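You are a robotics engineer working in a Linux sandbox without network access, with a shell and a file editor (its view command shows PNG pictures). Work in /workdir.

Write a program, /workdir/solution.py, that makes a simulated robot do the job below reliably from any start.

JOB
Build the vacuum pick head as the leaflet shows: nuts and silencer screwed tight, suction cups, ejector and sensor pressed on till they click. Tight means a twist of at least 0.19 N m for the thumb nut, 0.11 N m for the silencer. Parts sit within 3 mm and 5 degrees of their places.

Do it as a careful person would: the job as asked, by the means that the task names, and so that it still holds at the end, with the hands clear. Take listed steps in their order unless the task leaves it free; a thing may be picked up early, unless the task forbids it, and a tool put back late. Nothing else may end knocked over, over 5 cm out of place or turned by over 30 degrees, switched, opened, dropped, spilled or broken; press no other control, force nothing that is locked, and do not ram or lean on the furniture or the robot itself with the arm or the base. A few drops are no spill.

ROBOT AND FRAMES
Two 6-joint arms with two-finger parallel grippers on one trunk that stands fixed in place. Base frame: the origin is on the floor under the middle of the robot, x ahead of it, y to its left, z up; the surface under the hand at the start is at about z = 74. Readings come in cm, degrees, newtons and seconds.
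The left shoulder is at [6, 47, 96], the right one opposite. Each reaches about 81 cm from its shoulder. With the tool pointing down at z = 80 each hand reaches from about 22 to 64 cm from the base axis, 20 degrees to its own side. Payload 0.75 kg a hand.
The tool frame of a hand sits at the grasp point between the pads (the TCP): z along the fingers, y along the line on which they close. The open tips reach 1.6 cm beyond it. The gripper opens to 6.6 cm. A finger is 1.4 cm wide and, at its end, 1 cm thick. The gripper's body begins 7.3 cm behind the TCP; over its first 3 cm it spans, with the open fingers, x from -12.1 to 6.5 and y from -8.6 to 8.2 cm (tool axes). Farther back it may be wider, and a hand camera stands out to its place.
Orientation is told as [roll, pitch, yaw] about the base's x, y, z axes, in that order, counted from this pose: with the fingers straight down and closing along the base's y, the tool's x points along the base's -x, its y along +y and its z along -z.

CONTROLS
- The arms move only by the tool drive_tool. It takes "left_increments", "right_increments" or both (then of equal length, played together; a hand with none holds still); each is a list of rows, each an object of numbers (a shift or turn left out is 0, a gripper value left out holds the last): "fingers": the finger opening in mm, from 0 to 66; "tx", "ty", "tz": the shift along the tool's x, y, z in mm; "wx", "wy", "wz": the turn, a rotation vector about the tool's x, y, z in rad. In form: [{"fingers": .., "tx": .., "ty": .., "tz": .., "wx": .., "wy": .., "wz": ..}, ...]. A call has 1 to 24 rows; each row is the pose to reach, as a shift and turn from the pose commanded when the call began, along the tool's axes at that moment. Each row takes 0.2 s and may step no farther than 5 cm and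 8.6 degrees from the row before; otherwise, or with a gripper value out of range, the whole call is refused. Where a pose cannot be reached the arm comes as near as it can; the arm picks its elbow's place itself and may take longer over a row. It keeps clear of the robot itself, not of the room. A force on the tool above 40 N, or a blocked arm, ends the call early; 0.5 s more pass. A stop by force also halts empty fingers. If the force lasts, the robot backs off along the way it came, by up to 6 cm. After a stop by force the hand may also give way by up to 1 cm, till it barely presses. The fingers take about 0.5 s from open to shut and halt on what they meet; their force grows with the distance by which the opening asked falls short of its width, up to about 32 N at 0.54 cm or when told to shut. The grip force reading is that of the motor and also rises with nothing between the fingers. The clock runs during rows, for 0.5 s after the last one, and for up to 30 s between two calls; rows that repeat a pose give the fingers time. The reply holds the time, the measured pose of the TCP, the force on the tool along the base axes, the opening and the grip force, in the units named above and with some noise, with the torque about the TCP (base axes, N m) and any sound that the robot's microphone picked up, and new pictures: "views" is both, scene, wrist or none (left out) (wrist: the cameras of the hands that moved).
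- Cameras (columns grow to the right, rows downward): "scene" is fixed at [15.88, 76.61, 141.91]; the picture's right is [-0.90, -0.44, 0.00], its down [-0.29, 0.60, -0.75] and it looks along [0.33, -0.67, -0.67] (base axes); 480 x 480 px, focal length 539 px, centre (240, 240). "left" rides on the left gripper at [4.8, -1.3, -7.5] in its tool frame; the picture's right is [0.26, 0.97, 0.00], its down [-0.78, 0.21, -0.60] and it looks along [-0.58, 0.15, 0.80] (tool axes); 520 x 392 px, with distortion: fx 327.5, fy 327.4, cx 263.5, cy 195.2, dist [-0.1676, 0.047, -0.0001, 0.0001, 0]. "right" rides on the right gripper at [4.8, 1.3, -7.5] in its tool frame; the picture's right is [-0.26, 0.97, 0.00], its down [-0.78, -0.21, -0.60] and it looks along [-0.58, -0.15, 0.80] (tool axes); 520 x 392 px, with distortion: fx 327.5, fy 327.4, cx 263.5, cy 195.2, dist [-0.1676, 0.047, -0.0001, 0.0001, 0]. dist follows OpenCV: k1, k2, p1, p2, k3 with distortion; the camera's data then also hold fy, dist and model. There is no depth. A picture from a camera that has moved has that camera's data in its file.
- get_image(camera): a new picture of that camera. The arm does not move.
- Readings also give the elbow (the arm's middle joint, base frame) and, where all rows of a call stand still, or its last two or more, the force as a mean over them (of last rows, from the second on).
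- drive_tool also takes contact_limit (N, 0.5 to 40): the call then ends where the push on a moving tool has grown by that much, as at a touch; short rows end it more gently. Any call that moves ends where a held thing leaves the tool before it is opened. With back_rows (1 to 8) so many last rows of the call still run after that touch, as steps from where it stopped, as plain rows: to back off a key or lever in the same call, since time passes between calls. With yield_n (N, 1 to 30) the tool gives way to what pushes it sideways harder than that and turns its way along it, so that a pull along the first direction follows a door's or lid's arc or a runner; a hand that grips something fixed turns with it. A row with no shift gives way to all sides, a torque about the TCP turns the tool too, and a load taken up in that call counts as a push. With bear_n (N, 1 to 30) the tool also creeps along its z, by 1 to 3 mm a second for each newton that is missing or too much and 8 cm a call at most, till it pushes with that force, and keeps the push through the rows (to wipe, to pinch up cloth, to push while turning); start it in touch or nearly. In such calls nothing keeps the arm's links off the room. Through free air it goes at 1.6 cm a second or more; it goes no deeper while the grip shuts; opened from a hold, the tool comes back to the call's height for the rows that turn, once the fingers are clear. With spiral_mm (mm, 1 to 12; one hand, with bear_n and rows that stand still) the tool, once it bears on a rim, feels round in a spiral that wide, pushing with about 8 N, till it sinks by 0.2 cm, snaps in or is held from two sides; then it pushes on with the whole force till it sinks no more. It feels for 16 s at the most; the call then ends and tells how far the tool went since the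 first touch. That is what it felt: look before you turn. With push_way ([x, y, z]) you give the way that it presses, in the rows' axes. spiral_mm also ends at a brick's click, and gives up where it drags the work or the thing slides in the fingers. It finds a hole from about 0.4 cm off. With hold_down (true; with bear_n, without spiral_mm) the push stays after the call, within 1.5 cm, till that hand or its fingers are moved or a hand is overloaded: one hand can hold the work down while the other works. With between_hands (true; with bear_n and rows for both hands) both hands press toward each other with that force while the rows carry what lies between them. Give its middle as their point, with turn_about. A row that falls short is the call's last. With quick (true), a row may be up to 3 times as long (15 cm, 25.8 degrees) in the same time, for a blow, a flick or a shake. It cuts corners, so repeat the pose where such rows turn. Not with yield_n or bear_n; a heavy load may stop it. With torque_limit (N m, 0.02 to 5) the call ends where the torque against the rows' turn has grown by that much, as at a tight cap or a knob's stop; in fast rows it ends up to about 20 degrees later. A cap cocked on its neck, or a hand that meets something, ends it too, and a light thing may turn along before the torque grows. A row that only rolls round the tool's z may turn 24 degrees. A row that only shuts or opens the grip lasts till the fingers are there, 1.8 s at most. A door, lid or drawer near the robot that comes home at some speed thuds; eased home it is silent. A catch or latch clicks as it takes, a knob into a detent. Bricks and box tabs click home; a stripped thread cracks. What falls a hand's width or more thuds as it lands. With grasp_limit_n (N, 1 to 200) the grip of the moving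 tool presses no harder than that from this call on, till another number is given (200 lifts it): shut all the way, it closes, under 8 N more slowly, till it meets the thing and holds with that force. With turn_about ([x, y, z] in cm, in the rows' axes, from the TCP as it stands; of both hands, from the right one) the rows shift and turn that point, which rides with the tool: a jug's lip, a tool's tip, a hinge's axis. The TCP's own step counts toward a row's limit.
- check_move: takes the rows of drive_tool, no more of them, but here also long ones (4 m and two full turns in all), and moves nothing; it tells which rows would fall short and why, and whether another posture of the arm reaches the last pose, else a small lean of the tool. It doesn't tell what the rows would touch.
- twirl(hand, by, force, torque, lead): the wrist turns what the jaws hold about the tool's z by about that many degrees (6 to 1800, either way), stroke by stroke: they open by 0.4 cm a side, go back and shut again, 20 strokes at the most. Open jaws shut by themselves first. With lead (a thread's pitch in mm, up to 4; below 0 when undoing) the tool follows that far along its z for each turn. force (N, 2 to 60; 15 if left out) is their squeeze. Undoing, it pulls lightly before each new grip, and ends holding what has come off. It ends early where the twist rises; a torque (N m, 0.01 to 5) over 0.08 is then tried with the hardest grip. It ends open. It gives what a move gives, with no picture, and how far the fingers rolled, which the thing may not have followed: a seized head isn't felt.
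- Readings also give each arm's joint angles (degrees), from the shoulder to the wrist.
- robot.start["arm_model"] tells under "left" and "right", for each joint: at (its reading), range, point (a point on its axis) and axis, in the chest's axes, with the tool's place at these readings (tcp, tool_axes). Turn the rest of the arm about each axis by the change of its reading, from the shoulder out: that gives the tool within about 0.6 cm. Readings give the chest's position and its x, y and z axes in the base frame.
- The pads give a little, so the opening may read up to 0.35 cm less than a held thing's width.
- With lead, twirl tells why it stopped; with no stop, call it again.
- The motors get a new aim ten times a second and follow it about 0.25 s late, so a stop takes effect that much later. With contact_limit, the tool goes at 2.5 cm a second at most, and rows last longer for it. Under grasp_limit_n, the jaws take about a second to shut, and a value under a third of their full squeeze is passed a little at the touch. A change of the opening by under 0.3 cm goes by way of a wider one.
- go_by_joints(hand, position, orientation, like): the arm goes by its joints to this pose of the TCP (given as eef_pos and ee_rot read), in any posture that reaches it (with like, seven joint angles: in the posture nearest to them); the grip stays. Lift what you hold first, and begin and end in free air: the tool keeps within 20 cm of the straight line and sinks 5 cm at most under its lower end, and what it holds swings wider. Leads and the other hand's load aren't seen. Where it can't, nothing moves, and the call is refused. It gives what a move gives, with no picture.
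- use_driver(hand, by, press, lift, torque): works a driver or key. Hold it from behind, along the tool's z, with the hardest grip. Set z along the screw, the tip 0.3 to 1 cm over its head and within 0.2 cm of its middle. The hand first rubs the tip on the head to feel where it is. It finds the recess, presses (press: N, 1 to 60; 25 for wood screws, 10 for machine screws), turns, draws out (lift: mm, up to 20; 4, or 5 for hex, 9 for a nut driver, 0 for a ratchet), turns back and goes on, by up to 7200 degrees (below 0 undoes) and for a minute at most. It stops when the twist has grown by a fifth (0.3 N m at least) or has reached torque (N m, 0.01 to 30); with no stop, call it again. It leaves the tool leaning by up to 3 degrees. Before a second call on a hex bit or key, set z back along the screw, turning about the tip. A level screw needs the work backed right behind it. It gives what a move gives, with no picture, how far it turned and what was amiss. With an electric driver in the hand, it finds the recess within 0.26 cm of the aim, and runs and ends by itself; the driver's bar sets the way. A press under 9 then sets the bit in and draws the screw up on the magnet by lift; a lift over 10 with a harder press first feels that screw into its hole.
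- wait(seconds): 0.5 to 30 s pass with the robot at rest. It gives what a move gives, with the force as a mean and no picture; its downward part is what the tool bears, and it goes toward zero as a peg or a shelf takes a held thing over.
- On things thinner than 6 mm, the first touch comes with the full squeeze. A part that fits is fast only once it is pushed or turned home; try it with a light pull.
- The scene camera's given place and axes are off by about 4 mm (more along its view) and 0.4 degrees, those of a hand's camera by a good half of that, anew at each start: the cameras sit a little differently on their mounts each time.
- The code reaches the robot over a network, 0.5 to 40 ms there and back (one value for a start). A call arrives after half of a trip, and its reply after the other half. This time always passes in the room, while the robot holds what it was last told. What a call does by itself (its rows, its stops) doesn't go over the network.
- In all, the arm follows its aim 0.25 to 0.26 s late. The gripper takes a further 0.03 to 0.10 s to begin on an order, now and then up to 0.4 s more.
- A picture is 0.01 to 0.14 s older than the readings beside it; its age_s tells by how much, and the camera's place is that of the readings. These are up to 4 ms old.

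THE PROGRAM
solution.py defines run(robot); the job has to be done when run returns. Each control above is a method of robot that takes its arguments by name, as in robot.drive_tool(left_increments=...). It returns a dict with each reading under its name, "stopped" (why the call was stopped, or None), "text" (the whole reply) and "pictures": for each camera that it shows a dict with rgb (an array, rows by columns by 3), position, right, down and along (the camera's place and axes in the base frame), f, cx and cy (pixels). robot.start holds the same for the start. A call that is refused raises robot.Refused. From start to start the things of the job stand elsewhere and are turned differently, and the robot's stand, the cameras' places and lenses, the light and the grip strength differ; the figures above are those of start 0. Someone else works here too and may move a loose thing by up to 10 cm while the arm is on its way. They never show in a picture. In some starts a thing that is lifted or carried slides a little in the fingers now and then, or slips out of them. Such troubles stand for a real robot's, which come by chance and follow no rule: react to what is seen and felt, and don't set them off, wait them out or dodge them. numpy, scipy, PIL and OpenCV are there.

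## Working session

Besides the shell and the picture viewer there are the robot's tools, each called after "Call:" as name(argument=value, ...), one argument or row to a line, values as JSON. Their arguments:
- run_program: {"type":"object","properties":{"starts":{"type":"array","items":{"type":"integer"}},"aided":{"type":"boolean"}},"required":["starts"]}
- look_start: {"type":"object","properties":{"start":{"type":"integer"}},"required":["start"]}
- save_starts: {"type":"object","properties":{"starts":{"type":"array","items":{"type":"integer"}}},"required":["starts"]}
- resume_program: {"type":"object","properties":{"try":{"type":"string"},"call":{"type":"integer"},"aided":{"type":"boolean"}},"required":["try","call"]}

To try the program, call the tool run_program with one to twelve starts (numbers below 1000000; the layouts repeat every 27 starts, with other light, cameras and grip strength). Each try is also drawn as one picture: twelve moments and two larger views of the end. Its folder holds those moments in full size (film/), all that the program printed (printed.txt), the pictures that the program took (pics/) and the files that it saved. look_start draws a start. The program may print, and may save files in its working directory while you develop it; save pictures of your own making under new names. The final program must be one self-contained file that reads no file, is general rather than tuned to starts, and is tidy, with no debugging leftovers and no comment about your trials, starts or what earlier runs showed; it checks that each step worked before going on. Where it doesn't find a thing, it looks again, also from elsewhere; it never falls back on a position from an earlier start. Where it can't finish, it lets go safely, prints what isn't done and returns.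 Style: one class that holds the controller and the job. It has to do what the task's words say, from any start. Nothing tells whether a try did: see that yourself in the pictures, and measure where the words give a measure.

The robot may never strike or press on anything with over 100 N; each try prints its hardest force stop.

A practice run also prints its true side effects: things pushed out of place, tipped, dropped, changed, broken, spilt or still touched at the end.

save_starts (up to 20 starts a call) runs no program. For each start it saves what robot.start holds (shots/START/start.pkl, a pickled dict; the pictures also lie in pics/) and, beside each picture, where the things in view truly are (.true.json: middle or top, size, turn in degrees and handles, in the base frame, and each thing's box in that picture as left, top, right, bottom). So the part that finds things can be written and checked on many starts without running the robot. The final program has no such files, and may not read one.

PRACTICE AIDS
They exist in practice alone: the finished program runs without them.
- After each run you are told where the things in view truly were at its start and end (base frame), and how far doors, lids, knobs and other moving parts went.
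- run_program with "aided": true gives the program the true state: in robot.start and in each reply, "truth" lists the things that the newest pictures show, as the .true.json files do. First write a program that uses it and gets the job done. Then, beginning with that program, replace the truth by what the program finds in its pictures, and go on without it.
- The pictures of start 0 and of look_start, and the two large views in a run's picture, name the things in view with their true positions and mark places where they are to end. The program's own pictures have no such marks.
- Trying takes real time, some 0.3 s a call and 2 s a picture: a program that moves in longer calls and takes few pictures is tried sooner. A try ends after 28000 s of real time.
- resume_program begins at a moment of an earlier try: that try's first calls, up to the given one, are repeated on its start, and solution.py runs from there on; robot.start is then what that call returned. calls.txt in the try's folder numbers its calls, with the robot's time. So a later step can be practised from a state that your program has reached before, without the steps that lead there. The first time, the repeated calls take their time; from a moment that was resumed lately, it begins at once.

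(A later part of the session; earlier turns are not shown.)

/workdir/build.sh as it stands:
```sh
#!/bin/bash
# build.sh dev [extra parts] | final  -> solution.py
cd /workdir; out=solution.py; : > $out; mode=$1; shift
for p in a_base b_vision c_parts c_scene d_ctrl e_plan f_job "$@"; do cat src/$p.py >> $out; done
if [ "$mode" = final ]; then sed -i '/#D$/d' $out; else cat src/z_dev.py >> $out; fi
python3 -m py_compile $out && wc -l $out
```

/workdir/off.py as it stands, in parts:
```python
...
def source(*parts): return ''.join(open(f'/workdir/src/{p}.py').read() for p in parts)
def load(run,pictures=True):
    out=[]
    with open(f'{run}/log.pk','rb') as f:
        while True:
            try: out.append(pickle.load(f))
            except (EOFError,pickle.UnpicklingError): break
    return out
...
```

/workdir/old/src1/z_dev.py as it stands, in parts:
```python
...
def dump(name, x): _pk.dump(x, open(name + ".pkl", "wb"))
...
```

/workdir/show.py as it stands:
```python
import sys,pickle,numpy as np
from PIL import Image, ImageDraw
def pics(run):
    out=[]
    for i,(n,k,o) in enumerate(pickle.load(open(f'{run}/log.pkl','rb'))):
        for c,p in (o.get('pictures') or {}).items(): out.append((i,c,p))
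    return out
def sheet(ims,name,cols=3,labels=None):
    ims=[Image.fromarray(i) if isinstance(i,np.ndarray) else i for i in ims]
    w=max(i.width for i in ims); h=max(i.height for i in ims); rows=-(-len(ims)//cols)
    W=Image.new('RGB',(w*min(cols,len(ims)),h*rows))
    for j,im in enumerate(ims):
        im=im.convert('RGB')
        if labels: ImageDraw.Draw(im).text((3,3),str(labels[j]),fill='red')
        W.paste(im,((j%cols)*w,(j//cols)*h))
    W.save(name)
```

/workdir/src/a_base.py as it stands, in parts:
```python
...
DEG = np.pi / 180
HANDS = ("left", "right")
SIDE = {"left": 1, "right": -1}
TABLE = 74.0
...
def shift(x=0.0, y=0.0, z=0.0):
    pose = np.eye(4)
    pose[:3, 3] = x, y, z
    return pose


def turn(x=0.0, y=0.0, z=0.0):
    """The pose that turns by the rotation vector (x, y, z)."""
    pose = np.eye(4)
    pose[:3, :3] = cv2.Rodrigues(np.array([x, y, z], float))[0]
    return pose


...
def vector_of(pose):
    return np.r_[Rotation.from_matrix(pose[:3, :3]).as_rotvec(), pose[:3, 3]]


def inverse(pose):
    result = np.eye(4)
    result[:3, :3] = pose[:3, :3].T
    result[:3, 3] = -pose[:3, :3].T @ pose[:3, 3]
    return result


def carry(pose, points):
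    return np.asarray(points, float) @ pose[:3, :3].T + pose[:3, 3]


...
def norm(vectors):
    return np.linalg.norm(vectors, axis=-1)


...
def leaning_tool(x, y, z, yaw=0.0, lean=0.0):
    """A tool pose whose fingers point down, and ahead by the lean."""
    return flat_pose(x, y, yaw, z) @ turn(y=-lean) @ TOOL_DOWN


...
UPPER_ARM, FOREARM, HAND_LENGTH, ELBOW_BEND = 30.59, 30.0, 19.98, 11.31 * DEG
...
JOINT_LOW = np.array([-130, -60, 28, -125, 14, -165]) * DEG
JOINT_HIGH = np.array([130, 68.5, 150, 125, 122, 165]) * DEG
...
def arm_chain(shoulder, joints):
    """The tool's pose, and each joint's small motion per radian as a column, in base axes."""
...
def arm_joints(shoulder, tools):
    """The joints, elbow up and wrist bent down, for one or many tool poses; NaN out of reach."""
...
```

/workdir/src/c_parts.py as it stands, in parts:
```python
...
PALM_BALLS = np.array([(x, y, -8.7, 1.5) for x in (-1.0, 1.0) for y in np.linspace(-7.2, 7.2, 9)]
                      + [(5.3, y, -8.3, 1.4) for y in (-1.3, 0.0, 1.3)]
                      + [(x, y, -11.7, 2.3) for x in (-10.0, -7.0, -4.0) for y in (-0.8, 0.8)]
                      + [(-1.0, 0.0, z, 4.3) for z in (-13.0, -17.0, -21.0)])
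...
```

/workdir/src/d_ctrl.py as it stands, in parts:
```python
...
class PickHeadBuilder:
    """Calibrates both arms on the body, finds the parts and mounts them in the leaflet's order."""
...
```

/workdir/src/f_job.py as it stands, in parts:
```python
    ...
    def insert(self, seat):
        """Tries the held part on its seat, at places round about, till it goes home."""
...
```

```bash
cd /workdir && cat > calls.py <<'EOF'
from off import *
L=load(sys.argv[1]); a,b=int(sys.argv[2]),int(sys.argv[3]); 
for i in range(a,b+1):
    n,k,o=L[i]
    hs=[h for h in('left','right') if h+'_increments' in k] or [k.get('camera')]
    h=hs[0]
    if h not in('left','right'): print(i,n,k); continue
    rows=k.get(h+'_increments',[]); r=rows[-1] if rows else {}
    print(i,h[0],len(rows),'%.1f'%o['clock'],np.array([r.get(q,0) for q in('tx','ty','tz')])/10,'pos',np.array(o[h+'_eef_pos']),'J',np.delete(o[h+'_joint angles'],2).round(1),'F',np.array(o[h+'_contact_force']),'g',o[h+'_finger_gap'],(o['stopped'] or '')[:60], ' | '.join(l[:200] for l in o['text'].splitlines() if ':' not in l[:22] or 'short' in l)[:260] if len(sys.argv)>4 else '')
EOF
python3 calls.py runs/024_start6 232 238 t; python3 calls.py runs/024_start0 488 493 t;  python3 calls.py runs/024_start11 1064 1066 t; python3 calls.py runs/024_start11 1145 1146 t
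```

```text
232 r 4 398.1 [-3.43  3.49  7.74] pos [29.39  0.86 81.81] J [ 75.   51.2  61.  -31.5  78.5 -58.7] F [ 0.1  0.3 11.4] g 2.44  right hand out of reach, approached as far as the arm can: row 2 (row 2: the arm would meet the robot's body; short by 1.7 cm and 2.0 degrees) | right joints allow a turn about the tool's z of: [230.0, -110.0]
1064 l 14 1635.1 [-0.87 -1.3   3.78] pos [23.99  2.44 79.7 ] J [ 73.1  55.4  55.5 -12.4  93.9 -13.6] F [-3.4 10.8  1.8] g 3.59  left hand out of reach, approached as far as the arm can: row 11 (row 11: the arm would meet the robot's body; short by 0.2 cm and 9.0 degrees) | left joints allow a turn about the tool's z of: [160.0, -180.0]
1145 l 5 1734.6 [-1.6  -0.44  0.98] pos [34.48 -8.39 82.79] J [ 73.4  50.4  65.4 -48.9  49.5 -93.6] F [0.2 9.3 4. ] g 2.14  left hand out of reach, approached as far as the arm can: row 1 (row 1: the arm would meet the robot's body; short by 0.5 cm and 0.0 degrees) | left joints allow a turn about the tool's z of: [80.0, 0.0]
1146 l 5 1736.1 [ 3.15  0.38 -2.86] pos [34.23 -8.51 84.05] J [ 73.8  49.4  65.1 -48.7  50.8 -95. ] F [ 1.  -5.  -4.2] g 2.14  left joints allow a turn about the tool's z of: [80.0, -270.0]Traceback (most recent call last):
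  File "/workdir/calls.py", line 9, in <module>
    print(i,h[0],len(rows),'%.1f'%o['clock'],np.array([r.get(q,0) for q in('tx','ty','tz')])/10,'pos',np.array(o[h+'_eef_pos']),'J',np.delete(o[h+'_joint angles'],2).round(1),'F',np.array(o[h+'_contact_force']),'g',o[h+'_finger_gap'],(o['stopped'] or '')[:60], ' | '.join(l[:200] for l in o['text'].splitlines() if ':' not in l[:22] or 'short' in l)[:260] if len(sys.argv)>4 else '')
                                  ~^^^^^^^^^
KeyError: 'clock'
Traceback (most recent call last):
  File "/workdir/calls.py", line 9, in <module>
    print(i,h[0],len(rows),'%.1f'%o['clock'],np.array([r.get(q,0) for q in('tx','ty','tz')])/10,'pos',np.array(o[h+'_eef_pos']),'J',np.delete(o[h+'_joint angles'],2).round(1),'F',np.array(o[h+'_contact_force']),'g',o[h+'_finger_gap'],(o['stopped'] or '')[:60], ' | '.join(l[:200] for l in o['text'].splitlines() if ':' not in l[:22] or 'short' in l)[:260] if len(sys.argv)>4 else '')
                                  ~^^^^^^^^^
KeyError: 'clock'
Traceback (most recent call last):
  File "/workdir/calls.py", line 9, in <module>
    print(i,h[0],len(rows),'%.1f'%o['clock'],np.array([r.get(q,0) for q in('tx','ty','tz')])/10,'pos',np.array(o[h+'_eef_pos']),'J',np.delete(o[h+'_joint angles'],2).round(1),'F',np.array(o[h+'_contact_force']),'g',o[h+'_finger_gap'],(o['stopped'] or '')[:60], ' | '.join(l[:200] for l in o['text'].splitlines() if ':' not in l[:22] or 'short' in l)[:260] if len(sys.argv)>4 else '')
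                                  ~^^^^^^^^^
KeyError: 'clock'
```

```bash
cd /workdir && sed -i "s/    if h not in('left','right'): print(i,n,k); continue/    if h not in('left','right') or 'clock' not in o: print(i,n,k); continue/" calls.py && python3 calls.py runs/024_start6 232 238 t | cut -c1-330; python3 - <<'EOF'
from off import *
import re
for run in sorted(glob.glob('runs/02[1-4]*')):
    for i,(n,k,o) in enumerate(load(run)):
        for l in o['text'].splitlines():
            if 'out of reach' in l:
                h=l.split()[0]; print(run[5:],i,h[0],np.array(o[h+'_eef_pos']).round(0),np.delete(o[h+'_joint angles'],2).round(0),re.sub(r'.*?\(row \d+: ','',l)[:90])
EOF
```

```text
232 r 4 398.1 [-3.43  3.49  7.74] pos [29.39  0.86 81.81] J [ 75.   51.2  61.  -31.5  78.5 -58.7] F [ 0.1  0.3 11.4] g 2.44  right hand out of reach, approached as far as the arm can: row 2 (row 2: the arm would meet the robot's body; short by 1.7 cm and 2.0 degrees) | right joints allow a turn about the tool's z of: [230.0, -11
233 get_image {'camera': 'right'}
234 r 4 398.9 [-2.72  0.51  4.48] pos [29.41  0.89 81.81] J [ 75.   51.2  61.  -31.5  78.4 -58.8] F [1.  1.5 9.9] g 2.44  right hand out of reach, approached as far as the arm can: row 1 (row 1: the arm would meet the robot's body; short by 1.7 cm and 1.0 degrees) | right joints allow a turn about the tool's z of: [230.0, 0.0]
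235 r 5 399.7 [-2.32  1.77  4.49] pos [29.41  0.89 81.81] J [ 75.   51.2  61.  -31.5  78.4 -58.8] F [1.2 1.6 9.3] g 2.44  right hand out of reach, approached as far as the arm can: row 1 (row 1: the arm would meet the robot's body; short by 1.1 cm and 1.0 degrees) | right joints allow a turn about the tool's z of: [230.0, 0.0]
236 r 3 400.4 [-2.33  1.3   4.19] pos [29.41  0.89 81.81] J [ 75.   51.2  61.  -31.5  78.3 -58.8] F [1.4 2.4 9.5] g 2.44  right hand out of reach, approached as far as the arm can: row 1 (row 1: the arm would meet the robot's body; short by 2.0 cm and 1.0 degrees) | right joints allow a turn about the tool's z of: [230.0, 0.0]
237 r 11 401.3 [-2.85  0.75  4.55] pos [29.41  0.9  81.81] J [ 75.   51.2  61.  -31.5  78.3 -58.8] F [0.8 1.6 9.3] g 2.44  right hand out of reach, approached as far as the arm can: row 2 (row 2: the arm would meet the robot's body; short by 0.7 cm and 0.0 degrees) | right joints allow a turn about the tool's z of: [230.0, 0.0]
238 r 8 403.5 [ 3.57 -1.   -6.52] pos [29.28  0.95 86.38] J [ 76.   47.7  59.6 -33.6  83.3 -60.2] F [-0.3 -0.4 -3.5] g 2.44  right joints allow a turn about the tool's z of: [230.0, -110.0]
022_start125 34 l [41. 14. 94.] [ 27.  16. 107.  64.  49. 175.] joint 6 at its end (1 is at the shoulder); short by 0.1 cm and 3.0 degrees)
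024_start0 490 r [26.  9. 79.] [ 75.  47.  75. -24.  37.  44.] the arm would meet the robot's body; short by 1.4 cm and 1.0 degrees)
024_start0 491 r [26.  9. 79.] [ 75.  47.  75. -24.  37.  44.] the arm would meet the robot's body; short by 0.9 cm and 1.0 degrees)
024_start0 492 r [26.  9. 79.] [ 75.  47.  74. -24.  37.  44.] the arm would meet the robot's body; short by 0.6 cm and 0.0 degrees)
024_start11 666 r [28. 11. 81.] [ 80.  55.  59. -43.  57.  86.] the arm would meet the robot's body; short by 1.3 cm and 1.0 degrees)
024_start11 900 l [34. -9. 82.] [  72.   52.   59.  -38.   53. -103.] the arm would meet the robot's body; short by 0.5 cm and 1.0 degrees)
024_start11 902 l [34. -9. 82.] [  72.   53.   59.  -38.   54. -102.] the arm would meet the robot's body; short by 0.7 cm and 1.0 degrees)
024_start11 904 l [33. -9. 82.] [  72.   53.   58.  -34.   54. -103.] the arm would meet the robot's body; short by 0.5 cm and 1.0 degrees)
024_start11 913 l [34. -9. 82.] [  72.   53.   59.  -37.   54. -103.] the arm would meet the robot's body; short by 0.4 cm and 0.0 degrees)
024_start11 914 l [34. -9. 82.] [  72.   53.   59.  -38.   54. -103.] the arm would meet the robot's body; short by 1.4 cm and 2.0 degrees)
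024_start11 915 l [34. -9. 82.] [  72.   53.   58.  -38.   54. -103.] the arm would meet the robot's body; short by 0.5 cm and 1.0 degrees)
024_start11 926 l [35. -9. 82.] [  72.   53.   58.  -37.   54. -103.] the arm would meet the robot's body; short by 1.1 cm and 1.0 degrees)
024_start11 927 l [35. -9. 82.] [  72.   53.   58.  -38.   54. -104.] the arm would meet the robot's body; short by 1.6 cm and 2.0 degrees)
024_start11 928 l [35. -9. 82.] [  72.   53.   59.  -39.   54. -103.] the arm would meet the robot's body; short by 0.7 cm and 1.0 degrees)
024_start11 941 l [35. -9. 82.] [  72.   53.   58.  -37.   54. -104.] the arm would meet the robot's body; short by 1.0 cm and 1.0 degrees)
024_start11 943 l [35. -9. 82.] [  72.   54.   57.  -37.   54. -104.] the arm would meet the robot's body; short by 1.4 cm and 2.0 degrees)
024_start11 944 l [35. -9. 82.] [  71.   53.   59.  -37.   53. -103.] the arm would meet the robot's body; short by 1.1 cm and 1.0 degrees)
024_start11 952 l [35. -9. 82.] [  71.   53.   58.  -37.   53. -104.] the arm would meet the robot's body; short by 1.0 cm and 1.0 degrees)
024_start11 964 l [34. -8. 82.] [  72.   52.   60.  -38.   53. -102.] the arm would meet the robot's body; short by 1.2 cm and 2.0 degrees)
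024_start11 965 l [34. -8. 82.] [  72.   52.   61.  -39.   53. -102.] the arm would meet the robot's body; short by 0.6 cm and 1.0 degrees)
024_start11 976 l [34. -9. 82.] [  72.   52.   59.  -37.   53. -103.] the arm would meet the robot's body; short by 0.3 cm and 0.0 degrees)
024_start11 977 l [34. -9. 82.] [  72.   52.   59.  -37.   53. -103.] the arm would meet the robot's body; short by 0.8 cm and 1.0 degrees)
024_start11 979 l [34. -9. 82.] [  72.   53.   58.  -37.   53. -103.] the arm would meet the robot's body; short by 1.2 cm and 1.0 degrees)
024_start11 980 l [34. -9. 82.] [  72.   54.   57.  -36.   54. -104.] the arm would meet the robot's body; short by 0.6 cm and 1.0 degrees)
024_start11 990 l [34. -9. 82.] [  72.   54.   56.  -36.   55. -104.] the arm would meet the robot's body; short by 0.4 cm and 0.0 degrees)
024_start11 993 l [33. -9. 82.] [  73.   53.   58.  -36.   54. -102.] the arm would meet the robot's body; short by 1.7 cm and 2.0 degrees)
024_start11 994 l [34. -9. 82.] [  73.   53.   58.  -39.   54. -102.] the arm would meet the robot's body; short by 1.0 cm and 1.0 degrees)
024_start11 1002 l [34. -8. 82.] [  72.   52.   60.  -37.   54. -102.] the arm would meet the robot's body; short by 0.9 cm and 1.0 degrees)
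024_start11 1003 l [34. -9. 82.] [  72.   52.   60.  -38.   53. -102.] the arm would meet the robot's body; short by 0.6 cm and 1.0 degrees)
024_start11 1004 l [34. -9. 82.] [  72.   54.   58.  -38.   53. -102.] the arm would meet the robot's body; short by 0.3 cm and 0.0 degrees)
024_start11 1006 l [ 35. -10.  82.] [  72.   56.   54.  -37.   54. -105.] the arm would meet the robot's body; short by 0.3 cm and 0.0 degrees)
024_start11 1018 l [35. -9. 82.] [  72.   54.   57.  -37.   54. -104.] the arm would meet the robot's body; short by 0.3 cm and 0.0 degrees)
024_start11 1019 l [35. -9. 82.] [  72.   54.   57.  -38.   54. -104.] the arm would meet the robot's body; short by 1.0 cm and 1.0 degrees)
024_start11 1024 l [26.  9. 81.] [ 72.  45.  76. -24.  88. -37.] the arm would meet the robot's body; short by 1.7 cm and 2.0 degrees)
024_start11 1026 l [26.  9. 81.] [ 72.  45.  76. -24.  88. -37.] the arm would meet the robot's body; short by 1.5 cm and 1.0 degrees)
024_start11 1027 l [26.  9. 81.] [ 72.  45.  76. -24.  88. -37.] the arm would meet the robot's body; short by 1.4 cm and 1.0 degrees)
024_start11 1028 l [26.  9. 81.] [ 72.  45.  76. -24.  88. -37.] the arm would meet the robot's body; short by 1.5 cm and 1.0 degrees)
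024_start11 1029 l [26.  9. 81.] [ 72.  45.  76. -24.  88. -37.] the arm would meet the robot's body; short by 0.4 cm and 0.0 degrees)
024_start11 1064 l [24.  2. 80.] [ 73.  55.  56. -12.  94. -14.] the arm would meet the robot's body; short by 0.2 cm and 9.0 degrees)
024_start11 1066 l [24.  3. 79.] [ 74.  56.  56. -14.  94. -17.] the arm would meet the robot's body; short by 0.4 cm and 2.0 degrees)
024_start11 1117 l [34. -9. 83.] [ 73.  51.  65. -49.  49. -94.] the arm would meet the robot's body; short by 1.0 cm and 1.0 degrees)
024_start11 1124 l [34. -8. 83.] [ 73.  50.  66. -49.  50. -94.] the arm would meet the robot's body; short by 0.5 cm and 0.0 degrees)
024_start11 1130 l [35. -9. 83.] [ 73.  51.  65. -49.  49. -93.] the arm would meet the robot's body; short by 0.4 cm and 0.0 degrees)
024_start11 1145 l [34. -8. 83.] [ 73.  50.  65. -49.  50. -94.] the arm would meet the robot's body; short by 0.5 cm and 0.0 degrees)
024_start11 1152 l [35. -9. 83.] [ 73.  51.  64. -49.  49. -94.] the arm would meet the robot's body; short by 0.4 cm and 0.0 degrees)
024_start11 1158 l [34. -8. 83.] [ 73.  50.  67. -49.  49. -94.] the arm would meet the robot's body; short by 0.6 cm and 0.0 degrees)
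024_start11 1169 l [26. -3. 84.] [ 82.  56.  52. -39.  89. -61.] the arm would meet the robot's body; short by 2.8 cm and 4.0 degrees)
024_start11 1171 l [26. -3. 84.] [ 82.  56.  52. -39.  89. -61.] the arm would meet the robot's body; short by 1.4 cm and 1.0 degrees)
024_start11 1172 l [26. -3. 84.] [ 82.  56.  52. -39.  89. -61.] the arm would meet the robot's body; short by 1.1 cm and 1.0 degrees)
024_start11 1173 l [26. -3. 84.] [ 82.  56.  52. -39.  89. -61.] the arm would meet the robot's body; short by 1.8 cm and 1.0 degrees)
024_start11 1174 l [26. -3. 84.] [ 82.  56.  51. -39.  89. -61.] the arm would meet the robot's body; short by 0.5 cm and 0.0 degrees)
024_start11 1238 l [25.  3. 79.] [ 74.  62.  46. -17. 104. -30.] the arm would meet the robot's body; short by 1.8 cm and 2.0 degrees)
024_start11 1239 l [25.  3. 79.] [ 74.  62.  46. -17. 104. -30.] the arm would meet the robot's body; short by 1.1 cm and 1.0 degrees)
024_start11 1240 l [25.  3. 79.] [ 74.  62.  46. -17. 104. -30.] the arm would meet the robot's body; short by 0.7 cm and 1.0 degrees)
024_start11 1241 l [25.  3. 79.] [ 74.  62.  46. -17. 104. -30.] the arm would meet the robot's body; short by 1.6 cm and 1.0 degrees)
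024_start11 1242 l [25.  3. 79.] [ 74.  62.  46. -17. 104. -30.] the arm would meet the robot's body; short by 1.5 cm and 1.0 degrees)
024_start11 1243 l [25.  3. 79.] [ 74.  62.  46. -17. 104. -30.] the arm would meet the robot's body; short by 1.6 cm and 1.0 degrees)
024_start11 1245 l [25.  3. 79.] [ 74.  62.  46. -17. 104. -30.] the arm would meet the robot's body; short by 0.8 cm and 2.0 degrees)
024_start11 1246 l [25.  3. 79.] [ 74.  62.  46. -17. 104. -30.] the arm would meet the robot's body; short by 1.9 cm and 3.0 degrees)
024_start11 1247 l [25.  3. 79.] [ 74.  62.  46. -17. 104. -30.] the arm would meet the robot's body; short by 1.7 cm and 3.0 degrees)
024_start11 1248 l [25.  3. 79.] [ 74.  62.  46. -17. 104. -30.] the arm would meet the robot's body; short by 1.8 cm and 3.0 degrees)
024_start11 1285 l [21.  5. 85.] [68. 34. 83.  6. 75. 21.] the arm would meet the robot's body; short by 1.1 cm and 7.0 degrees)
024_start11 1287 l [23.  5. 79.] [ 71.  54.  61.  -8.  95. -16.] the arm would meet the robot's body; short by 0.4 cm and 3.0 degrees)
024_start11 1288 l [23.  5. 79.] [ 71.  54.  61.  -8.  95. -16.] the arm would meet the robot's body; short by 1.1 cm and 8.0 degrees)
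024_start11 1289 l [23.  5. 79.] [ 71.  54.  61.  -8.  95. -17.] the arm would meet the robot's body; short by 1.2 cm and 8.0 degrees)
024_start11 1290 l [23.  5. 79.] [ 71.  54.  61.  -8.  95. -17.] the arm would meet the robot's body; short by 0.8 cm and 2.0 degrees)
024_start11 1291 l [23.  5. 79.] [ 71.  54.  61.  -8.  95. -17.] the arm would meet the robot's body; short by 1.9 cm and 8.0 degrees)
024_start11 1292 l [23.  5. 79.] [ 71.  54.  61.  -8.  95. -17.] the arm would meet the robot's body; short by 1.9 cm and 8.0 degrees)
024_start11 1293 l [23.  5. 79.] [ 71.  54.  61.  -8.  95. -17.] the arm would meet the robot's body; short by 1.9 cm and 8.0 degrees)
024_start11 1295 l [23.  5. 79.] [ 71.  54.  61.  -8.  95. -17.] the arm would meet the robot's body; short by 0.9 cm and 5.0 degrees)
024_start11 1327 l [20.  9. 86.] [71. 30. 88. -4. 79. 16.] the arm would meet the robot's body; short by 1.2 cm and 4.0 degrees)
024_start11 1329 l [20.  8. 86.] [71. 31. 87. -4. 79. 16.] the arm would meet the robot's body; short by 2.0 cm and 8.0 degrees)
024_start11 1331 l [20.  8. 85.] [71. 31. 87. -4. 79. 15.] the arm would meet the robot's body; short by 1.3 cm and 4.0 degrees)
024_start11 1362 l [25.  3. 80.] [ 73.  63.  43. -15. 106. -32.] the arm would meet the robot's body; short by 1.1 cm and 2.0 degrees)
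024_start11 1364 l [25.  3. 79.] [ 74.  62.  48. -17. 103. -33.] the arm would meet the robot's body; short by 0.6 cm and 4.0 degrees)
024_start11 1365 l [25.  3. 79.] [ 74.  61.  48. -17. 103. -33.] the arm would meet the robot's body; short by 1.8 cm and 5.0 degrees)
024_start11 1366 l [25.  3. 79.] [ 74.  61.  48. -17. 103. -33.] the arm would meet the robot's body; short by 1.8 cm and 5.0 degrees)
024_start11 1367 l [25.  3. 79.] [ 74.  61.  48. -17. 103. -33.] the arm would meet the robot's body; short by 0.9 cm and 1.0 degrees)
024_start11 1370 l [24.  3. 80.] [ 74.  63.  43. -16. 107. -34.] the arm would meet the robot's body; short by 1.3 cm and 1.0 degrees)
024_start6 232 r [29.  1. 82.] [ 75.  51.  61. -32.  78. -59.] the arm would meet the robot's body; short by 1.7 cm and 2.0 degrees)
024_start6 234 r [29.  1. 82.] [ 75.  51.  61. -32.  78. -59.] the arm would meet the robot's body; short by 1.7 cm and 1.0 degrees)
024_start6 235 r [29.  1. 82.] [ 75.  51.  61. -32.  78. -59.] the arm would meet the robot's body; short by 1.1 cm and 1.0 degrees)
024_start6 236 r [29.  1. 82.] [ 75.  51.  61. -32.  78. -59.] the arm would meet the robot's body; short by 2.0 cm and 1.0 degrees)
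024_start6 237 r [29.  1. 82.] [ 75.  51.  61. -32.  78. -59.] the arm would meet the robot's body; short by 0.7 cm and 0.0 degrees)
```

```bash
cd /workdir && cat > src/x_probe.py <<'EOF'


def run(robot):
    b = PickHeadBuilder(robot); rng = np.random.default_rng(int(robot.start["right_eef_pos"][0] * 100)); out = []
    while len(out) < 400:
        hand = HANDS[len(out) % 2]; S = b.shoulder[hand]; s = SIDE[hand]
        T = leaning_tool(S[0] + rng.uniform(25, 72), S[1], TABLE + rng.choice([rng.uniform(2, 12), rng.uniform(2, 36)]), rng.uniform(-180, 180) * DEG, rng.uniform(0, 58) * DEG) @ turn(z=rng.uniform(-3, 3))
        q = arm_joints(S, T)
        if not ((q > JOINT_LOW) & (q < JOINT_HIGH)).all() or abs(q[3]) > 100 * DEG: continue
        q0 = arm_joints(S, b.aim[hand]); q[0] = -s * 50 * DEG
        qs = list(np.linspace(q0, q, 6)[1:]) + [np.r_[-s * a * DEG, q[1:]] for a in np.arange(54, 92, 2)]
        rows = [dict(zip(("wx", "wy", "wz", "tx", "ty", "tz"), map(float, vector_of(inverse(b.aim[hand]) @ arm_chain(S, r)[0]) * np.array([1, 1, 1, 10, 10, 10])))) for r in qs]
        try: text = robot.check_move(**{hand + "_increments": rows})["text"]
        except robot.Refused as e: text = "REF " + str(e)
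        out.append((hand, np.array(qs), text))
    _pk.dump((b.shoulder, out), open("probe.pkl", "wb"))
EOF
./build.sh dev x_probe
```

```text
2329 solution.py
```

Call:
run_program(
  starts=[3],
  aided=true,
)

```text
start 3: the program ran to its end; ended at 22 s after 400 calls; force stops 0; side effects: none; picture: runs/025_start3/film.png
truly, at the start (base frame, cm): pick head body middle [41.8, -7.2, 76.4], turned 88.0 degrees; brass stem middle [46.3, 13.5, 76.6], turned -130.0 degrees; brass stem middle [54.2, 30.7, 76.6], turned 174.0 degrees; brass stem middle [29.4, 5.0, 76.6], turned 62.0 degrees; brass stem middle [33.5, 13.8, 76.6], turned 50.0 degrees; retaining strip middle [29.2, -33.2, 74.4], turned -101.0 degrees; thumb nut middle [53.3, 4.7, 74.7], turned -129.0 degrees; thumb nut middle [43.3, -28.6, 75.3], turned -114.0 degrees; silencer middle [27.4, -11.4, 76.2], turned -124.0 degrees; ejector cartridge middle [56.4, -6.4, 75.6], turned -134.0 degrees; vacuum sensor middle [71.5, -22.8, 75.6], turned 133.0 degrees; suction cup middle [53.9, 0.0, 74.9], turned 7.0 degrees; suction cup middle [58.5, 11.0, 74.9], turned 144.0 degrees; suction cup middle [49.5, 27.3, 75.0], turned 74.0 degrees; suction cup middle [48.9, 20.5, 75.1], turned -112.0 degrees; fitting stand middle [40.5, -32.0, 75.0], turned -90.0 degrees
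truly, at the end (base frame, cm): pick head body middle [41.8, -7.2, 76.4], turned 88.0 degrees; brass stem middle [46.3, 13.5, 76.6], turned -130.0 degrees; brass stem middle [54.2, 30.7, 76.6], turned 174.0 degrees; brass stem middle [29.4, 5.0, 76.6], turned 62.0 degrees; brass stem middle [33.5, 13.8, 76.6], turned 50.0 degrees; retaining strip middle [29.2, -33.2, 74.4], turned -101.0 degrees; thumb nut middle [53.3, 4.7, 74.7], turned -129.0 degrees; thumb nut middle [43.3, -28.6, 75.3], turned -114.0 degrees; silencer middle [27.4, -11.4, 76.2], turned -124.0 degrees; ejector cartridge middle [56.4, -6.4, 75.6], turned -134.0 degrees; vacuum sensor middle [71.5, -22.8, 75.6], turned 133.0 degrees; suction cup middle [53.9, 0.0, 74.9], turned 7.0 degrees; suction cup middle [58.5, 11.0, 74.9], turned 144.0 degrees; suction cup middle [49.5, 27.3, 75.0], turned 74.0 degrees; suction cup middle [48.9, 20.5, 75.1], turned -112.0 degrees; fitting stand middle [40.5, -32.0, 75.0], turned -90.0 degrees
```

```bash
cd /workdir && python3 - <<'EOF'
from off import *
S,out=pickle.load(open(sorted(glob.glob('runs/*_start3/probe.pkl'))[-1],'rb'))
for h,q,t in out[:6]: print(h,np.degrees(q[4]).round(0),t[:420])
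EOF
```

```text
left [-50. -27. 135. -43.  36. 146.] left hand would fall short: row 11, 12, 13, 14, 15, 16, 17, 18, 19, 20, 21, 22, 23, 24 (row 11: joint 6 at its end (1 is at the shoulder); short by 0.2 cm and 32.0 degrees; another posture of the arm reaches the last pose)
right [  50.   10.   82.   36.   84. -120.] right hand would fall short: row 11, 12, 13, 14, 15, 16, 17, 18, 19, 20, 21, 22, 23, 24 (row 11: joint 6 at its end (1 is at the shoulder); short by 0.4 cm and 75.0 degrees; another posture of the arm reaches the last pose)
left [-50.   5. 145.   8.  20.  25.] left hand would fall short: row 5, 6, 7, 8, 9, 10, 11, 12, 13, 14, 15, 16, 17, 18, 19, 20, 21, 22, 23, 24 (row 5: the arm would meet the robot's body; short by 0.8 cm and 2.0 degrees; no clear posture reaches the last pose from here)
right [ 50.  -8. 119.  36.  89. -38.] every row is in reach
left [-50.  43.  70.  22.  56.  89.] left hand would fall short: row 20, 22, 23, 24 (row 20: the arm would meet the robot's body; short by 1.7 cm and 299.0 degrees; no clear posture reaches the last pose from here)
right [ 50.  40.  85.  24.  90. -69.] right hand would fall short: row 11, 12, 13, 14, 15, 16, 17, 18, 19, 20, 21, 22, 23, 24 (row 11: the arm would meet the robot's body; short by 1.6 cm and 2.0 degrees; no clear posture reaches the last pose from here)
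```

```bash
cd /workdir && cat > t21.py <<'EOF'
from off import *
import re
exec(source('a_base','b_vision','c_parts'))
S,out=pickle.load(open(sorted(glob.glob('runs/*_start3/probe.pkl'))[-1],'rb'))
data=[]
for h,q,t in out:
    if 'every row' in t: data.append((h,q[-1],None)); continue
    m=re.search(r'\(row (\d+): (.*?); short by ([\d.]+) cm and ([\d.]+) deg',t)
    if not m: continue
    r=int(m[1])-1
    if 'body' in m[2] and r>=5 and float(m[4])<12: data.append((h,q[r-1],q[r]))
print(len(data),sum(d[2] is None for d in data))
def skeleton(h,q):
    sh=S[h]; base=shift(*sh)@turn(z=q[0]); el=base@turn(y=q[1]+ELBOW_BEND)@shift(z=UPPER_ARM); wr=el@turn(y=q[2]-ELBOW_BEND-np.pi/2)@shift(FOREARM)
    T=arm_chain(sh,q)[0]
    return el[:3,3],wr[:3,3],T
if __name__=='__main__':
    import matplotlib
EOF
python3 - <<'EOF'
import sys; sys.path.insert(0,'/workdir')
from t21 import *
rows=[]
for h,a,b in data:
    if b is None: continue
    q=(a+b)/2; e,w,T=skeleton(h,q)
    fore=np.linspace(e,w,31); i=norm(fore[:,:2]).argmin(); balls=carry(T,PALM_BALLS[:,:3]); j=(norm(balls[:,:2])-PALM_BALLS[:,3]).argmin()
    m=(1,SIDE[h],1)
    rows.append((norm(fore[i,:2]),i,*fore[i]*m,norm(balls[j,:2])-PALM_BALLS[j,3],j,*balls[j]*m))
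rows=np.array(rows); 
A=rows[rows[:,5]>20]; A=A[np.argsort(A[:,4])]
print(len(A)); print(A[::max(1,len(A)//22),:6].round(1))
B=rows[rows[:,0]>21]; B=B[np.argsort(B[:,9])]
print(len(B)); print(B[::max(1,len(B)//16)][:,[0,5,6,7,8,9]].round(1))
EOF
```

```text
277 93
41
[[ 28.   30.   24.4  13.8  94.5  22.3]
 [ 34.4  30.   22.1  26.4  95.7  22.2]
 [ 30.9  30.   23.4  20.2  96.3  20.4]
 [ 33.8  30.   24.6  23.1  96.7  25.6]
 [ 28.3  30.   22.7  16.9  96.8  22.6]
 [ 34.1  30.   23.1  25.1  97.1  21.9]
 [ 31.9  28.   26.   18.4  97.2  21.2]
 [ 23.9  15.   22.1   9.   97.2  20.4]
 [ 25.3  24.   22.9  10.8  97.3  20.8]
 [ 30.7  30.   20.4  22.9  97.4  23.5]
 [ 33.7  20.   26.6  20.6  97.6  20.4]
 [ 33.7  24.   26.6  20.6  97.7  21. ]
 [ 33.7  27.   26.4  20.8  98.1  24.6]
 [ 25.3  21.   22.9  10.7  98.4  20.2]
 [ 28.   24.   24.6  13.5  98.7  21.5]
 [ 29.5  30.   23.3  18.1  99.   21.7]
 [ 22.4  17.   21.1   7.7  99.1  20. ]
 [ 25.3  30.   22.6  11.3  99.1  20.3]
 [ 28.1  30.   23.6  15.2  99.4  20.6]
 [ 29.3   7.   25.   15.4  99.9  23.6]
 [ 31.   30.   20.   23.7 100.1  22.4]
 [ 30.4  30.   17.1  25.1 100.8  20.6]
 [ 33.7  27.   26.6  20.6 101.   24. ]
 [ 34.8  30.   21.1  27.6 101.1  25.3]
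 [ 31.7  30.   21.3  23.4 101.3  23.6]
 [ 33.1  30.   18.8  27.3 101.4  26.6]
 [ 34.3  30.   22.5  25.9 101.4  21.1]
 [ 32.2  30.   20.3  25.  101.6  24.6]
 [ 31.9   7.   26.   18.4 101.8  22.3]
 [ 24.5  30.   14.3  19.9 102.5  20.1]
 [ 31.3  30.   22.3  21.9 102.9  20.6]
 [ 33.7  25.   26.3  21.  103.2  24.6]
 [ 30.6  13.   25.6  16.8 103.2  20.3]
 [ 30.6  10.   25.7  16.7 103.2  20.8]
 [ 29.7  30.   19.8  22.2 103.6  21.4]
 [ 28.   30.   19.9  19.6 104.5  21.2]
 [ 33.7   7.   26.6  20.7 104.6  23.6]
 [ 31.5  30.   21.6  23.  105.1  23.5]
 [ 33.7  23.   26.3  21.  105.5  24.6]
 [ 33.7  12.   26.6  20.6 106.   23.9]
 [ 33.7  17.   26.6  20.7 106.1  23.4]]
126
[[25.3 19.7 22.  19.7  9.8 80.3]
 [25.3 17.2 17.  18.7  0.8 83.4]
 [22.4 15.7 17.  17.1 -1.6 85. ]
 [22.4 15.8  9.  17.   3.  85.8]
 [33.7 21.  18.  19.7 10.8 86.8]
 [28.1 20.6  8.  16.3 14.9 88.1]
 [30.6 17.9 18.  17.1  9.  89. ]
 [33.7 24.6 18.  20.3 16.3 89.6]
 [22.4 15.3  8.  16.7 -1.3 90. ]
 [28.1 15.  22.  15.1  8.5 90.3]
 [30.4 20.6 21.  15.2 17.1 90.7]
 [29.3 23.6 17.  24.  -7.5 91.5]
 [22.4 12.7 20.  14.   1.3 92.4]
 [26.7 15.1 22.  17.3 -1.8 93. ]
 [26.7 16.4 22.  18.4  3.2 93.9]
 [22.4 10.5 21.  10.3  7.6 95.1]
 [26.7 15.4 21.  17.6  2.2 95.9]
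 [21.2 16.9 29.  19.4  8.6 99.1]]
```

```bash
cd /workdir && python3 - <<'EOF'
import sys; sys.path.insert(0,'/workdir')
from t21 import *
from collections import Counter
c=Counter()
for h,q,t in out:
    m=re.search(r'\(row (\d+): (.*?); short by ([\d.]+) cm and ([\d.]+) deg',t)
    c[(int(m[1]),m[2][:12]) if m else t[:10]]+=1
print(sorted(c.items(),key=str))
for h,q,t in out:
    if '(row 11' in t and 'body' in t and c['n']<8: c['n']+=1; print(h,np.degrees(q[10]).round(0),t[20:100],t[-130:])
L=load('runs/024_start0'); print([ (j['range'],j['at']) for j in L[0][2]['arm_model']['left']['joints']] if 'joints' in L[0][2]['arm_model']['left'] else L[0][2]['arm_model']['left']['range'])
EOF
```

```text
277 93
[('every row ', 93), ((10, 'joint 6 at i'), 1), ((10, 'the arm woul'), 16), ((11, 'joint 2 at i'), 1), ((11, 'joint 6 at i'), 3), ((11, 'the arm is s'), 1), ((11, 'the arm woul'), 19), ((12, 'joint 6 at i'), 2), ((12, 'the arm woul'), 23), ((13, 'joint 6 at i'), 2), ((13, 'the arm woul'), 23), ((14, 'joint 6 at i'), 1), ((14, 'the arm woul'), 16), ((15, 'the arm woul'), 12), ((16, 'joint 6 at i'), 2), ((16, 'the arm woul'), 21), ((17, 'the arm woul'), 10), ((18, 'joint 6 at i'), 3), ((18, 'the arm woul'), 9), ((19, 'joint 6 at i'), 1), ((19, 'the arm woul'), 7), ((20, 'the arm woul'), 5), ((21, 'the arm woul'), 3), ((22, 'the arm woul'), 2), ((23, 'the arm woul'), 1), ((3, 'the arm woul'), 1), ((4, 'joint 6 at i'), 2), ((4, 'the arm woul'), 5), ((5, 'joint 2 at i'), 3), ((5, 'joint 6 at i'), 40), ((5, 'the arm woul'), 16), ((6, 'joint 2 at i'), 1), ((6, 'joint 6 at i'), 7), ((6, 'the arm woul'), 15), ((7, 'joint 5 at i'), 1), ((7, 'joint 6 at i'), 2), ((7, 'the arm woul'), 3), ((8, 'joint 6 at i'), 4), ((8, 'the arm woul'), 11), ((9, 'joint 5 at i'), 1), ((9, 'the arm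 woul'), 11)]
right [ 64.  40.  85.  24.  90. -69.] l short: row 11, 12, 13, 14, 15, 16, 17, 18, 19, 20, 21, 22, 23, 24 (row 11: the 4 (row 11: the arm would meet the robot's body; short by 1.6 cm and 2.0 degrees; no clear posture reaches the last pose from here)
left [-64.  51.  62. -48.  79.  30.]  short: row 11, 12, 13, 14, 15, 16, 17, 18, 19, 20, 21, 22, 23, 24 (row 11: the  4 (row 11: the arm would meet the robot's body; short by 0.5 cm and 0.0 degrees; no clear posture reaches the last pose from here)
left [-64.   3. 143.  39.  33.  22.]  short: row 11, 12, 13, 14, 15, 16, 17, 18, 19, 20, 21, 22, 23, 24 (row 11: the  4 (row 11: the arm would meet the robot's body; short by 0.5 cm and 1.0 degrees; no clear posture reaches the last pose from here)
left [ -64.    6.  128.    1.   43. -112.]  short: row 11, 12, 13, 14, 15, 16, 17, 18, 19, 20, 21, 22, 23, 24 (row 11: the  4 (row 11: the arm would meet the robot's body; short by 1.1 cm and 2.0 degrees; no clear posture reaches the last pose from here)
right [ 64.  22. 111.   8.  47. -54.] l short: row 11, 12, 13, 14, 15, 16, 17, 18, 19, 20, 21, 22, 23, 24 (row 11: the 4 (row 11: the arm would meet the robot's body; short by 1.6 cm and 2.0 degrees; no clear posture reaches the last pose from here)
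left [-64.  36. 101. -51.  26. 124.]  short: row 11, 12, 13, 14, 15, 16, 17, 18, 19, 20, 21, 22, 23, 24 (row 11: the  4 (row 11: the arm would meet the robot's body; short by 1.3 cm and 1.0 degrees; no clear posture reaches the last pose from here)
left [-64.  63.  50.  -9. 102. 118.]  short: row 11, 12, 13, 14, 15, 16, 17, 18, 19, 20, 21, 22, 23, 24 (row 11: the  (row 11: the arm would meet the robot's body; short by 0.6 cm and 144.0 degrees; no clear posture reaches the last pose from here)
left [-64.  25. 115.  -5.  44. 111.]  short: row 11, 12, 13, 14, 15, 16, 17, 18, 19, 20, 21, 22, 23, 24 (row 11: the  4 (row 11: the arm would meet the robot's body; short by 0.3 cm and 1.0 degrees; no clear posture reaches the last pose from here)
[[-175.0, 175.0], [-104.0, 70.0], [0.0, 0.0], [2.0, 178.0], [-175.0, 175.0], [-105.0, 126.0], [-175.0, 175.0]]
```

```bash
cd /workdir && sed -i 's/^    while len(out) < 400:/    [b.park(h) for h in HANDS]\n    while len(out) < 700:/; s/if not ((q > JOINT_LOW)/if abs(q[5]) > 2.4 or not ((q > JOINT_LOW)/; s/np.arange(54, 92, 2)/np.arange(58, 96, 2)/; s/q\[0\] = -s \* 50/q[0] = -s * 54/' src/x_probe.py && ./build.sh dev x_probe
```

```text
2330 solution.py
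```

Call:
run_program(
  starts=[3],
  aided=true,
)

```text
start 3: the program ran to its end; ended at 47 s after 702 calls; force stops 0; side effects: none; picture: runs/026_start3/film.png
truly, at the start (base frame, cm): pick head body middle [41.8, -7.2, 76.4], turned 88.0 degrees; brass stem middle [46.3, 13.5, 76.6], turned -130.0 degrees; brass stem middle [54.2, 30.7, 76.6], turned 174.0 degrees; brass stem middle [29.4, 5.0, 76.6], turned 62.0 degrees; brass stem middle [33.5, 13.8, 76.6], turned 50.0 degrees; retaining strip middle [29.2, -33.2, 74.4], turned -101.0 degrees; thumb nut middle [53.3, 4.7, 74.7], turned -129.0 degrees; thumb nut middle [43.3, -28.6, 75.3], turned -114.0 degrees; silencer middle [27.4, -11.4, 76.2], turned -124.0 degrees; ejector cartridge middle [56.4, -6.4, 75.6], turned -134.0 degrees; vacuum sensor middle [71.5, -22.8, 75.6], turned 133.0 degrees; suction cup middle [53.9, 0.0, 74.9], turned 7.0 degrees; suction cup middle [58.5, 11.0, 74.9], turned 144.0 degrees; suction cup middle [49.5, 27.3, 75.0], turned 74.0 degrees; suction cup middle [48.9, 20.5, 75.1], turned -112.0 degrees; fitting stand middle [40.5, -32.0, 75.0], turned -90.0 degrees
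truly, at the end (base frame, cm): pick head body middle [41.8, -7.2, 76.4], turned 88.0 degrees; brass stem middle [46.3, 13.5, 76.6], turned -130.0 degrees; brass stem middle [54.2, 30.7, 76.6], turned 174.0 degrees; brass stem middle [29.4, 5.0, 76.6], turned 62.0 degrees; brass stem middle [33.5, 13.8, 76.6], turned 50.0 degrees; retaining strip middle [29.2, -33.2, 74.4], turned -101.0 degrees; thumb nut middle [53.3, 4.7, 74.7], turned -129.0 degrees; vacuum sensor middle [71.5, -22.8, 75.6], turned 133.0 degrees; suction cup middle [53.9, 0.0, 74.9], turned 7.0 degrees; suction cup middle [58.5, 11.0, 74.9], turned 144.0 degrees; suction cup middle [49.5, 27.3, 75.0], turned 74.0 degrees; suction cup middle [48.9, 20.5, 75.1], turned -112.0 degrees; fitting stand middle [40.5, -32.0, 75.0], turned -90.0 degrees; stem stand middle [42.8, 31.4, 74.9], turned -99.0 degrees; strip rest middle [53.5, -34.5, 74.6], turned -90.0 degrees
```

```bash
cd /workdir && python3 - <<'EOF'
import sys; sys.path.insert(0,'/workdir')
from t21 import *
rows=[]
for h,a,b in data:
    if b is None: continue
    q=(a+b)/2; e,w,T=skeleton(h,q)
    fore=np.linspace(e,w,31); i=norm(fore[:,:2]).argmin(); balls=carry(T,PALM_BALLS[:,:3]); j=(norm(balls[:,:2])-PALM_BALLS[:,3]).argmin()
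    m=(1,SIDE[h],1)
    rows.append((norm(fore[i,:2]),i,*fore[i]*m,norm(balls[j,:2])-PALM_BALLS[j,3],j,*balls[j]*m))
rows=np.array(rows); 
A=rows[rows[:,5]>rows[:,0]-1]; A=A[np.argsort(A[:,4])]
print(len(A)); print(A[::max(1,len(A)//14),:6].round(1))
B=rows[rows[:,5]<rows[:,0]-5]; B=B[np.argsort(B[:,9])]
print(len(B)); print(B[::max(1,len(B)//14)][:,[0,5,6,7,8,9]].round(1))
EOF
```

```text
538 191
11
[[ 16.4  16.   16.    3.6  95.6  15.6]
 [ 16.4  15.   16.    3.4  98.1  18.3]
 [ 21.   13.   19.9   6.6  98.5  21.6]
 [ 16.4  15.   16.    3.5  99.7  15.5]
 [ 14.9  16.   14.6   2.6 101.   16. ]
 [ 13.3  17.   13.2   1.6 101.5  13.8]
 [ 10.1  21.   10.    0.7 102.    9.2]
 [ 11.7  18.   11.6   1.4 102.3  12.2]
 [ 18.   17.   17.3   4.7 102.7  17. ]
 [ 14.9  16.   14.6   2.7 103.7  15.2]
 [ 10.1  20.   10.    1.1 105.2   9.4]]
256
[[25.3 19.7 22.  19.7  9.8 80.3]
 [22.4 16.2 17.  17.6  1.9 85.2]
 [23.9 17.5  9.  17.   8.4 86.3]
 [31.7 23.6 20.  17.5 17.9 87.1]
 [28.7 18.8 20.  15.  13.5 88.4]
 [23.9 15.9  9.  16.1  6.6 89.1]
 [23.9 17.8 18.  18.1  6.6 89.8]
 [21.  15.2 20.  16.6  0.2 90.4]
 [23.9 15.3 18.  15.8 -5.6 91.1]
 [25.3 16.5 17.  17.5 -4.5 92. ]
 [19.5 12.9 18.  14.3 -0.9 92.8]
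 [24.8 18.3 17.  16.9 10.2 93.5]
 [16.4  9.5  0.   9.7 -5.2 94.7]
 [26.7 15.4 21.  17.6  2.2 95.9]
 [28.  16.2 22.  18.4 -1.4 99.5]]
```

```bash
cd /workdir && cat > t22.py <<'EOF'
from t21 import *
from scipy.optimize import differential_evolution
P=[];lab=[]
def pts(h,q):
    e,w,T=skeleton(h,q); return np.vstack([np.linspace(e,w,7),carry(T,PALM_BALLS[:,:3]),carry(T,[(0,4,0),(0,-4,0),(0,5.5,-5),(0,-5.5,-5)])])*(1,SIDE[h],1)
for h,a,b in data:
    P.append(pts(h,a)); lab.append(0)
    if b is not None: P.append(pts(h,b)); lab.append(1)
P=np.array(P); lab=np.array(lab); R0=np.r_[np.zeros(7),PALM_BALLS[:,3],1,1,1,1]
def boxd(P,X,Y,Z,Zl=0):
    d=np.stack([P[...,0]-X,abs(P[...,1])-Y,P[...,2]-Z],-1); return norm(np.maximum(d,0))+np.minimum(d.max(-1),0)
def room(p):
    R=R0.copy(); R[:7]=p[3]
    return (np.minimum(boxd(P,*p[:3]),boxd(P,*p[4:7]))-R).min(1)
def loss(p):
    r=room(p); return np.log1p(np.maximum(np.where(lab,r,-r)+.3,0)**2).mean()
if __name__=='__main__':
    res=differential_evolution(loss,[(0,25),(0,40),(70,130),(0,8),(0,25),(0,40),(70,130)],maxiter=60,popsize=8,seed=0,tol=1e-3)
    r=room(res.x); print(res.x,res.fun); print('blocked',np.percentile(r[lab==1],[1,10,50,90,95,99,100]),'free',np.percentile(r[lab==0],[0,1,5,10,50]))
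    R=R0.copy(); R[:7]=res.x[3]; D=np.minimum(boxd(P,*res.x[:3]),boxd(P,*res.x[4:7]))-R
    for i in np.argsort(-r*lab)[:8]: print(r[i].round(1),D[i].argmin(),P[i,D[i].argmin()],'wrist',P[i,6],'tip',P[i,-4:-2].mean(0))
EOF
time python3 t22.py
```

```text
538 191
[17.12 35.03 84.48  1.8  17.94 35.47 81.58] 0.06007486985768975
blocked [-2.   -1.43 -0.61  0.25  0.56  0.85  1.38] free [-1.4  -1.05 -0.31 -0.07  1.  ]
1.4 39 [19.5  -2.38 83.99] wrist [21.58 -7.35 99.01] tip [22.23 -7.21 79.04]
1.3 7 [17.95  2.13 87.2 ] wrist [20.25 -2.75 99.49] tip [22.01 -5.41 79.77]
0.9 15 [16.31 18.63 86.91] wrist [18.46 12.75 98.79] tip [24.12 14.64 79.72]
0.9 39 [18.98 17.6  84.07] wrist [23.2  19.47 99.34] tip [24.02 20.45 79.4 ]
0.8 38 [19.78 23.   77.97] wrist [22.16 21.12 98.12] tip [20.71 19.12 78.29]
0.8 38 [19.08  1.03 83.02] wrist [33.83 -1.21 96.9 ] tip [18.25  4.02 85.54]
0.8 15 [19.2  19.46 85.35] wrist [23.08 11.97 95.78] tip [20.54 13.19 76.  ]
0.8 39 [15.89 14.6  86.23] wrist [  8.17  15.78 100.15] tip [21.13 19.82 85.48]
real	0m43.868s
user	0m33.995s
sys	0m9.785s
```

```bash
cd /workdir && python3 - <<'EOF'
import sys; sys.path.insert(0,'/workdir')
from t22 import *
for run,idx in (('024_start0',[490]),('024_start6',[232]),('024_start11',[666,900,1024,1064,1117,1169,1238,1285,1327])):
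    L=load('runs/'+run)
    for i in idx:
        n,k,o=L[i]; h=[h for h in HANDS if h+'_increments' in k][0]; oh=HANDS[1-HANDS.index(h)]
        q=np.delete(o[h+'_joint angles'],2)*DEG; q[[0,3,5]]*=-SIDE[h]
        p=pts(h,q); d=boxd(p,17.1,35,84.5)-R0; j=d.argmin(); f=norm(p[:7,:2]).argmin(); g=p[7:,0].argmin()+7
        print(i,'box',d[j].round(1),j,p[j].round(0),'fore',p[f].round(0),'wrist',p[6].round(0),'minx',g,p[g].round(0),'other',np.round(o.get(oh+'_eef_pos',0)))
EOF
```

```text
538 191
490 box -0.1 24 [ 17. -11.  86.] fore [ 17.   5. 102.] wrist [19. -3. 97.] minx 24 [ 17. -11.  86.] other [ 29.  47. 100.]
232 box -0.3 29 [17. -9. 86.] fore [ 18.   3. 103.] wrist [20. -6. 99.] minx 29 [17. -9. 86.] other [ 30.  47. 100.]
666 box -0.3 27 [ 18. -10.  84.] fore [ 14.   1. 101.] wrist [15. -8. 97.] minx 36 [16. -8. 98.] other [ 30.  46. 100.]
900 box 0.7 29 [20. -6. 86.] fore [ 19.   8. 104.] wrist [23. -6. 99.] minx 29 [20. -6. 86.] other [ 30. -46. 100.]
1024 box -0.3 28 [19. -4. 85.] fore [ 19.   6. 103.] wrist [21. -2. 97.] minx 7 [17.  7. 88.] other [ 30. -46. 100.]
1064 box 0.0 40 [18.  0. 84.] fore [ 18.   7. 103.] wrist [22. -7. 97.] minx 16 [16. -1. 87.] other [ 30. -46. 100.]
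1117 box 0.2 29 [20. -5. 84.] fore [ 19.   4. 102.] wrist [21. -5. 97.] minx 29 [20. -5. 84.] other [ 30. -46. 100.]
1169 box -0.6 28 [ 12. -10.  86.] fore [ 12.   0. 102.] wrist [14. -9. 99.] minx 28 [ 12. -10.  86.] other [ 30. -46. 100.]
1238 box -0.2 7 [16. -1. 86.] fore [ 18.   5. 100.] wrist [22. -9. 95.] minx 7 [16. -1. 86.] other [ 30. -46. 100.]
1285 box 0.2 38 [18.  2. 85.] fore [ 21.  10. 109.] wrist [ 24.   2. 104.] minx 16 [17. -1. 93.] other [ 30. -46. 100.]
1327 box -0.3 38 [17.  6. 85.] fore [ 20.   7. 107.] wrist [ 21.   3. 105.] minx 16 [14.  3. 93.] other [ 30. -46. 100.]
```

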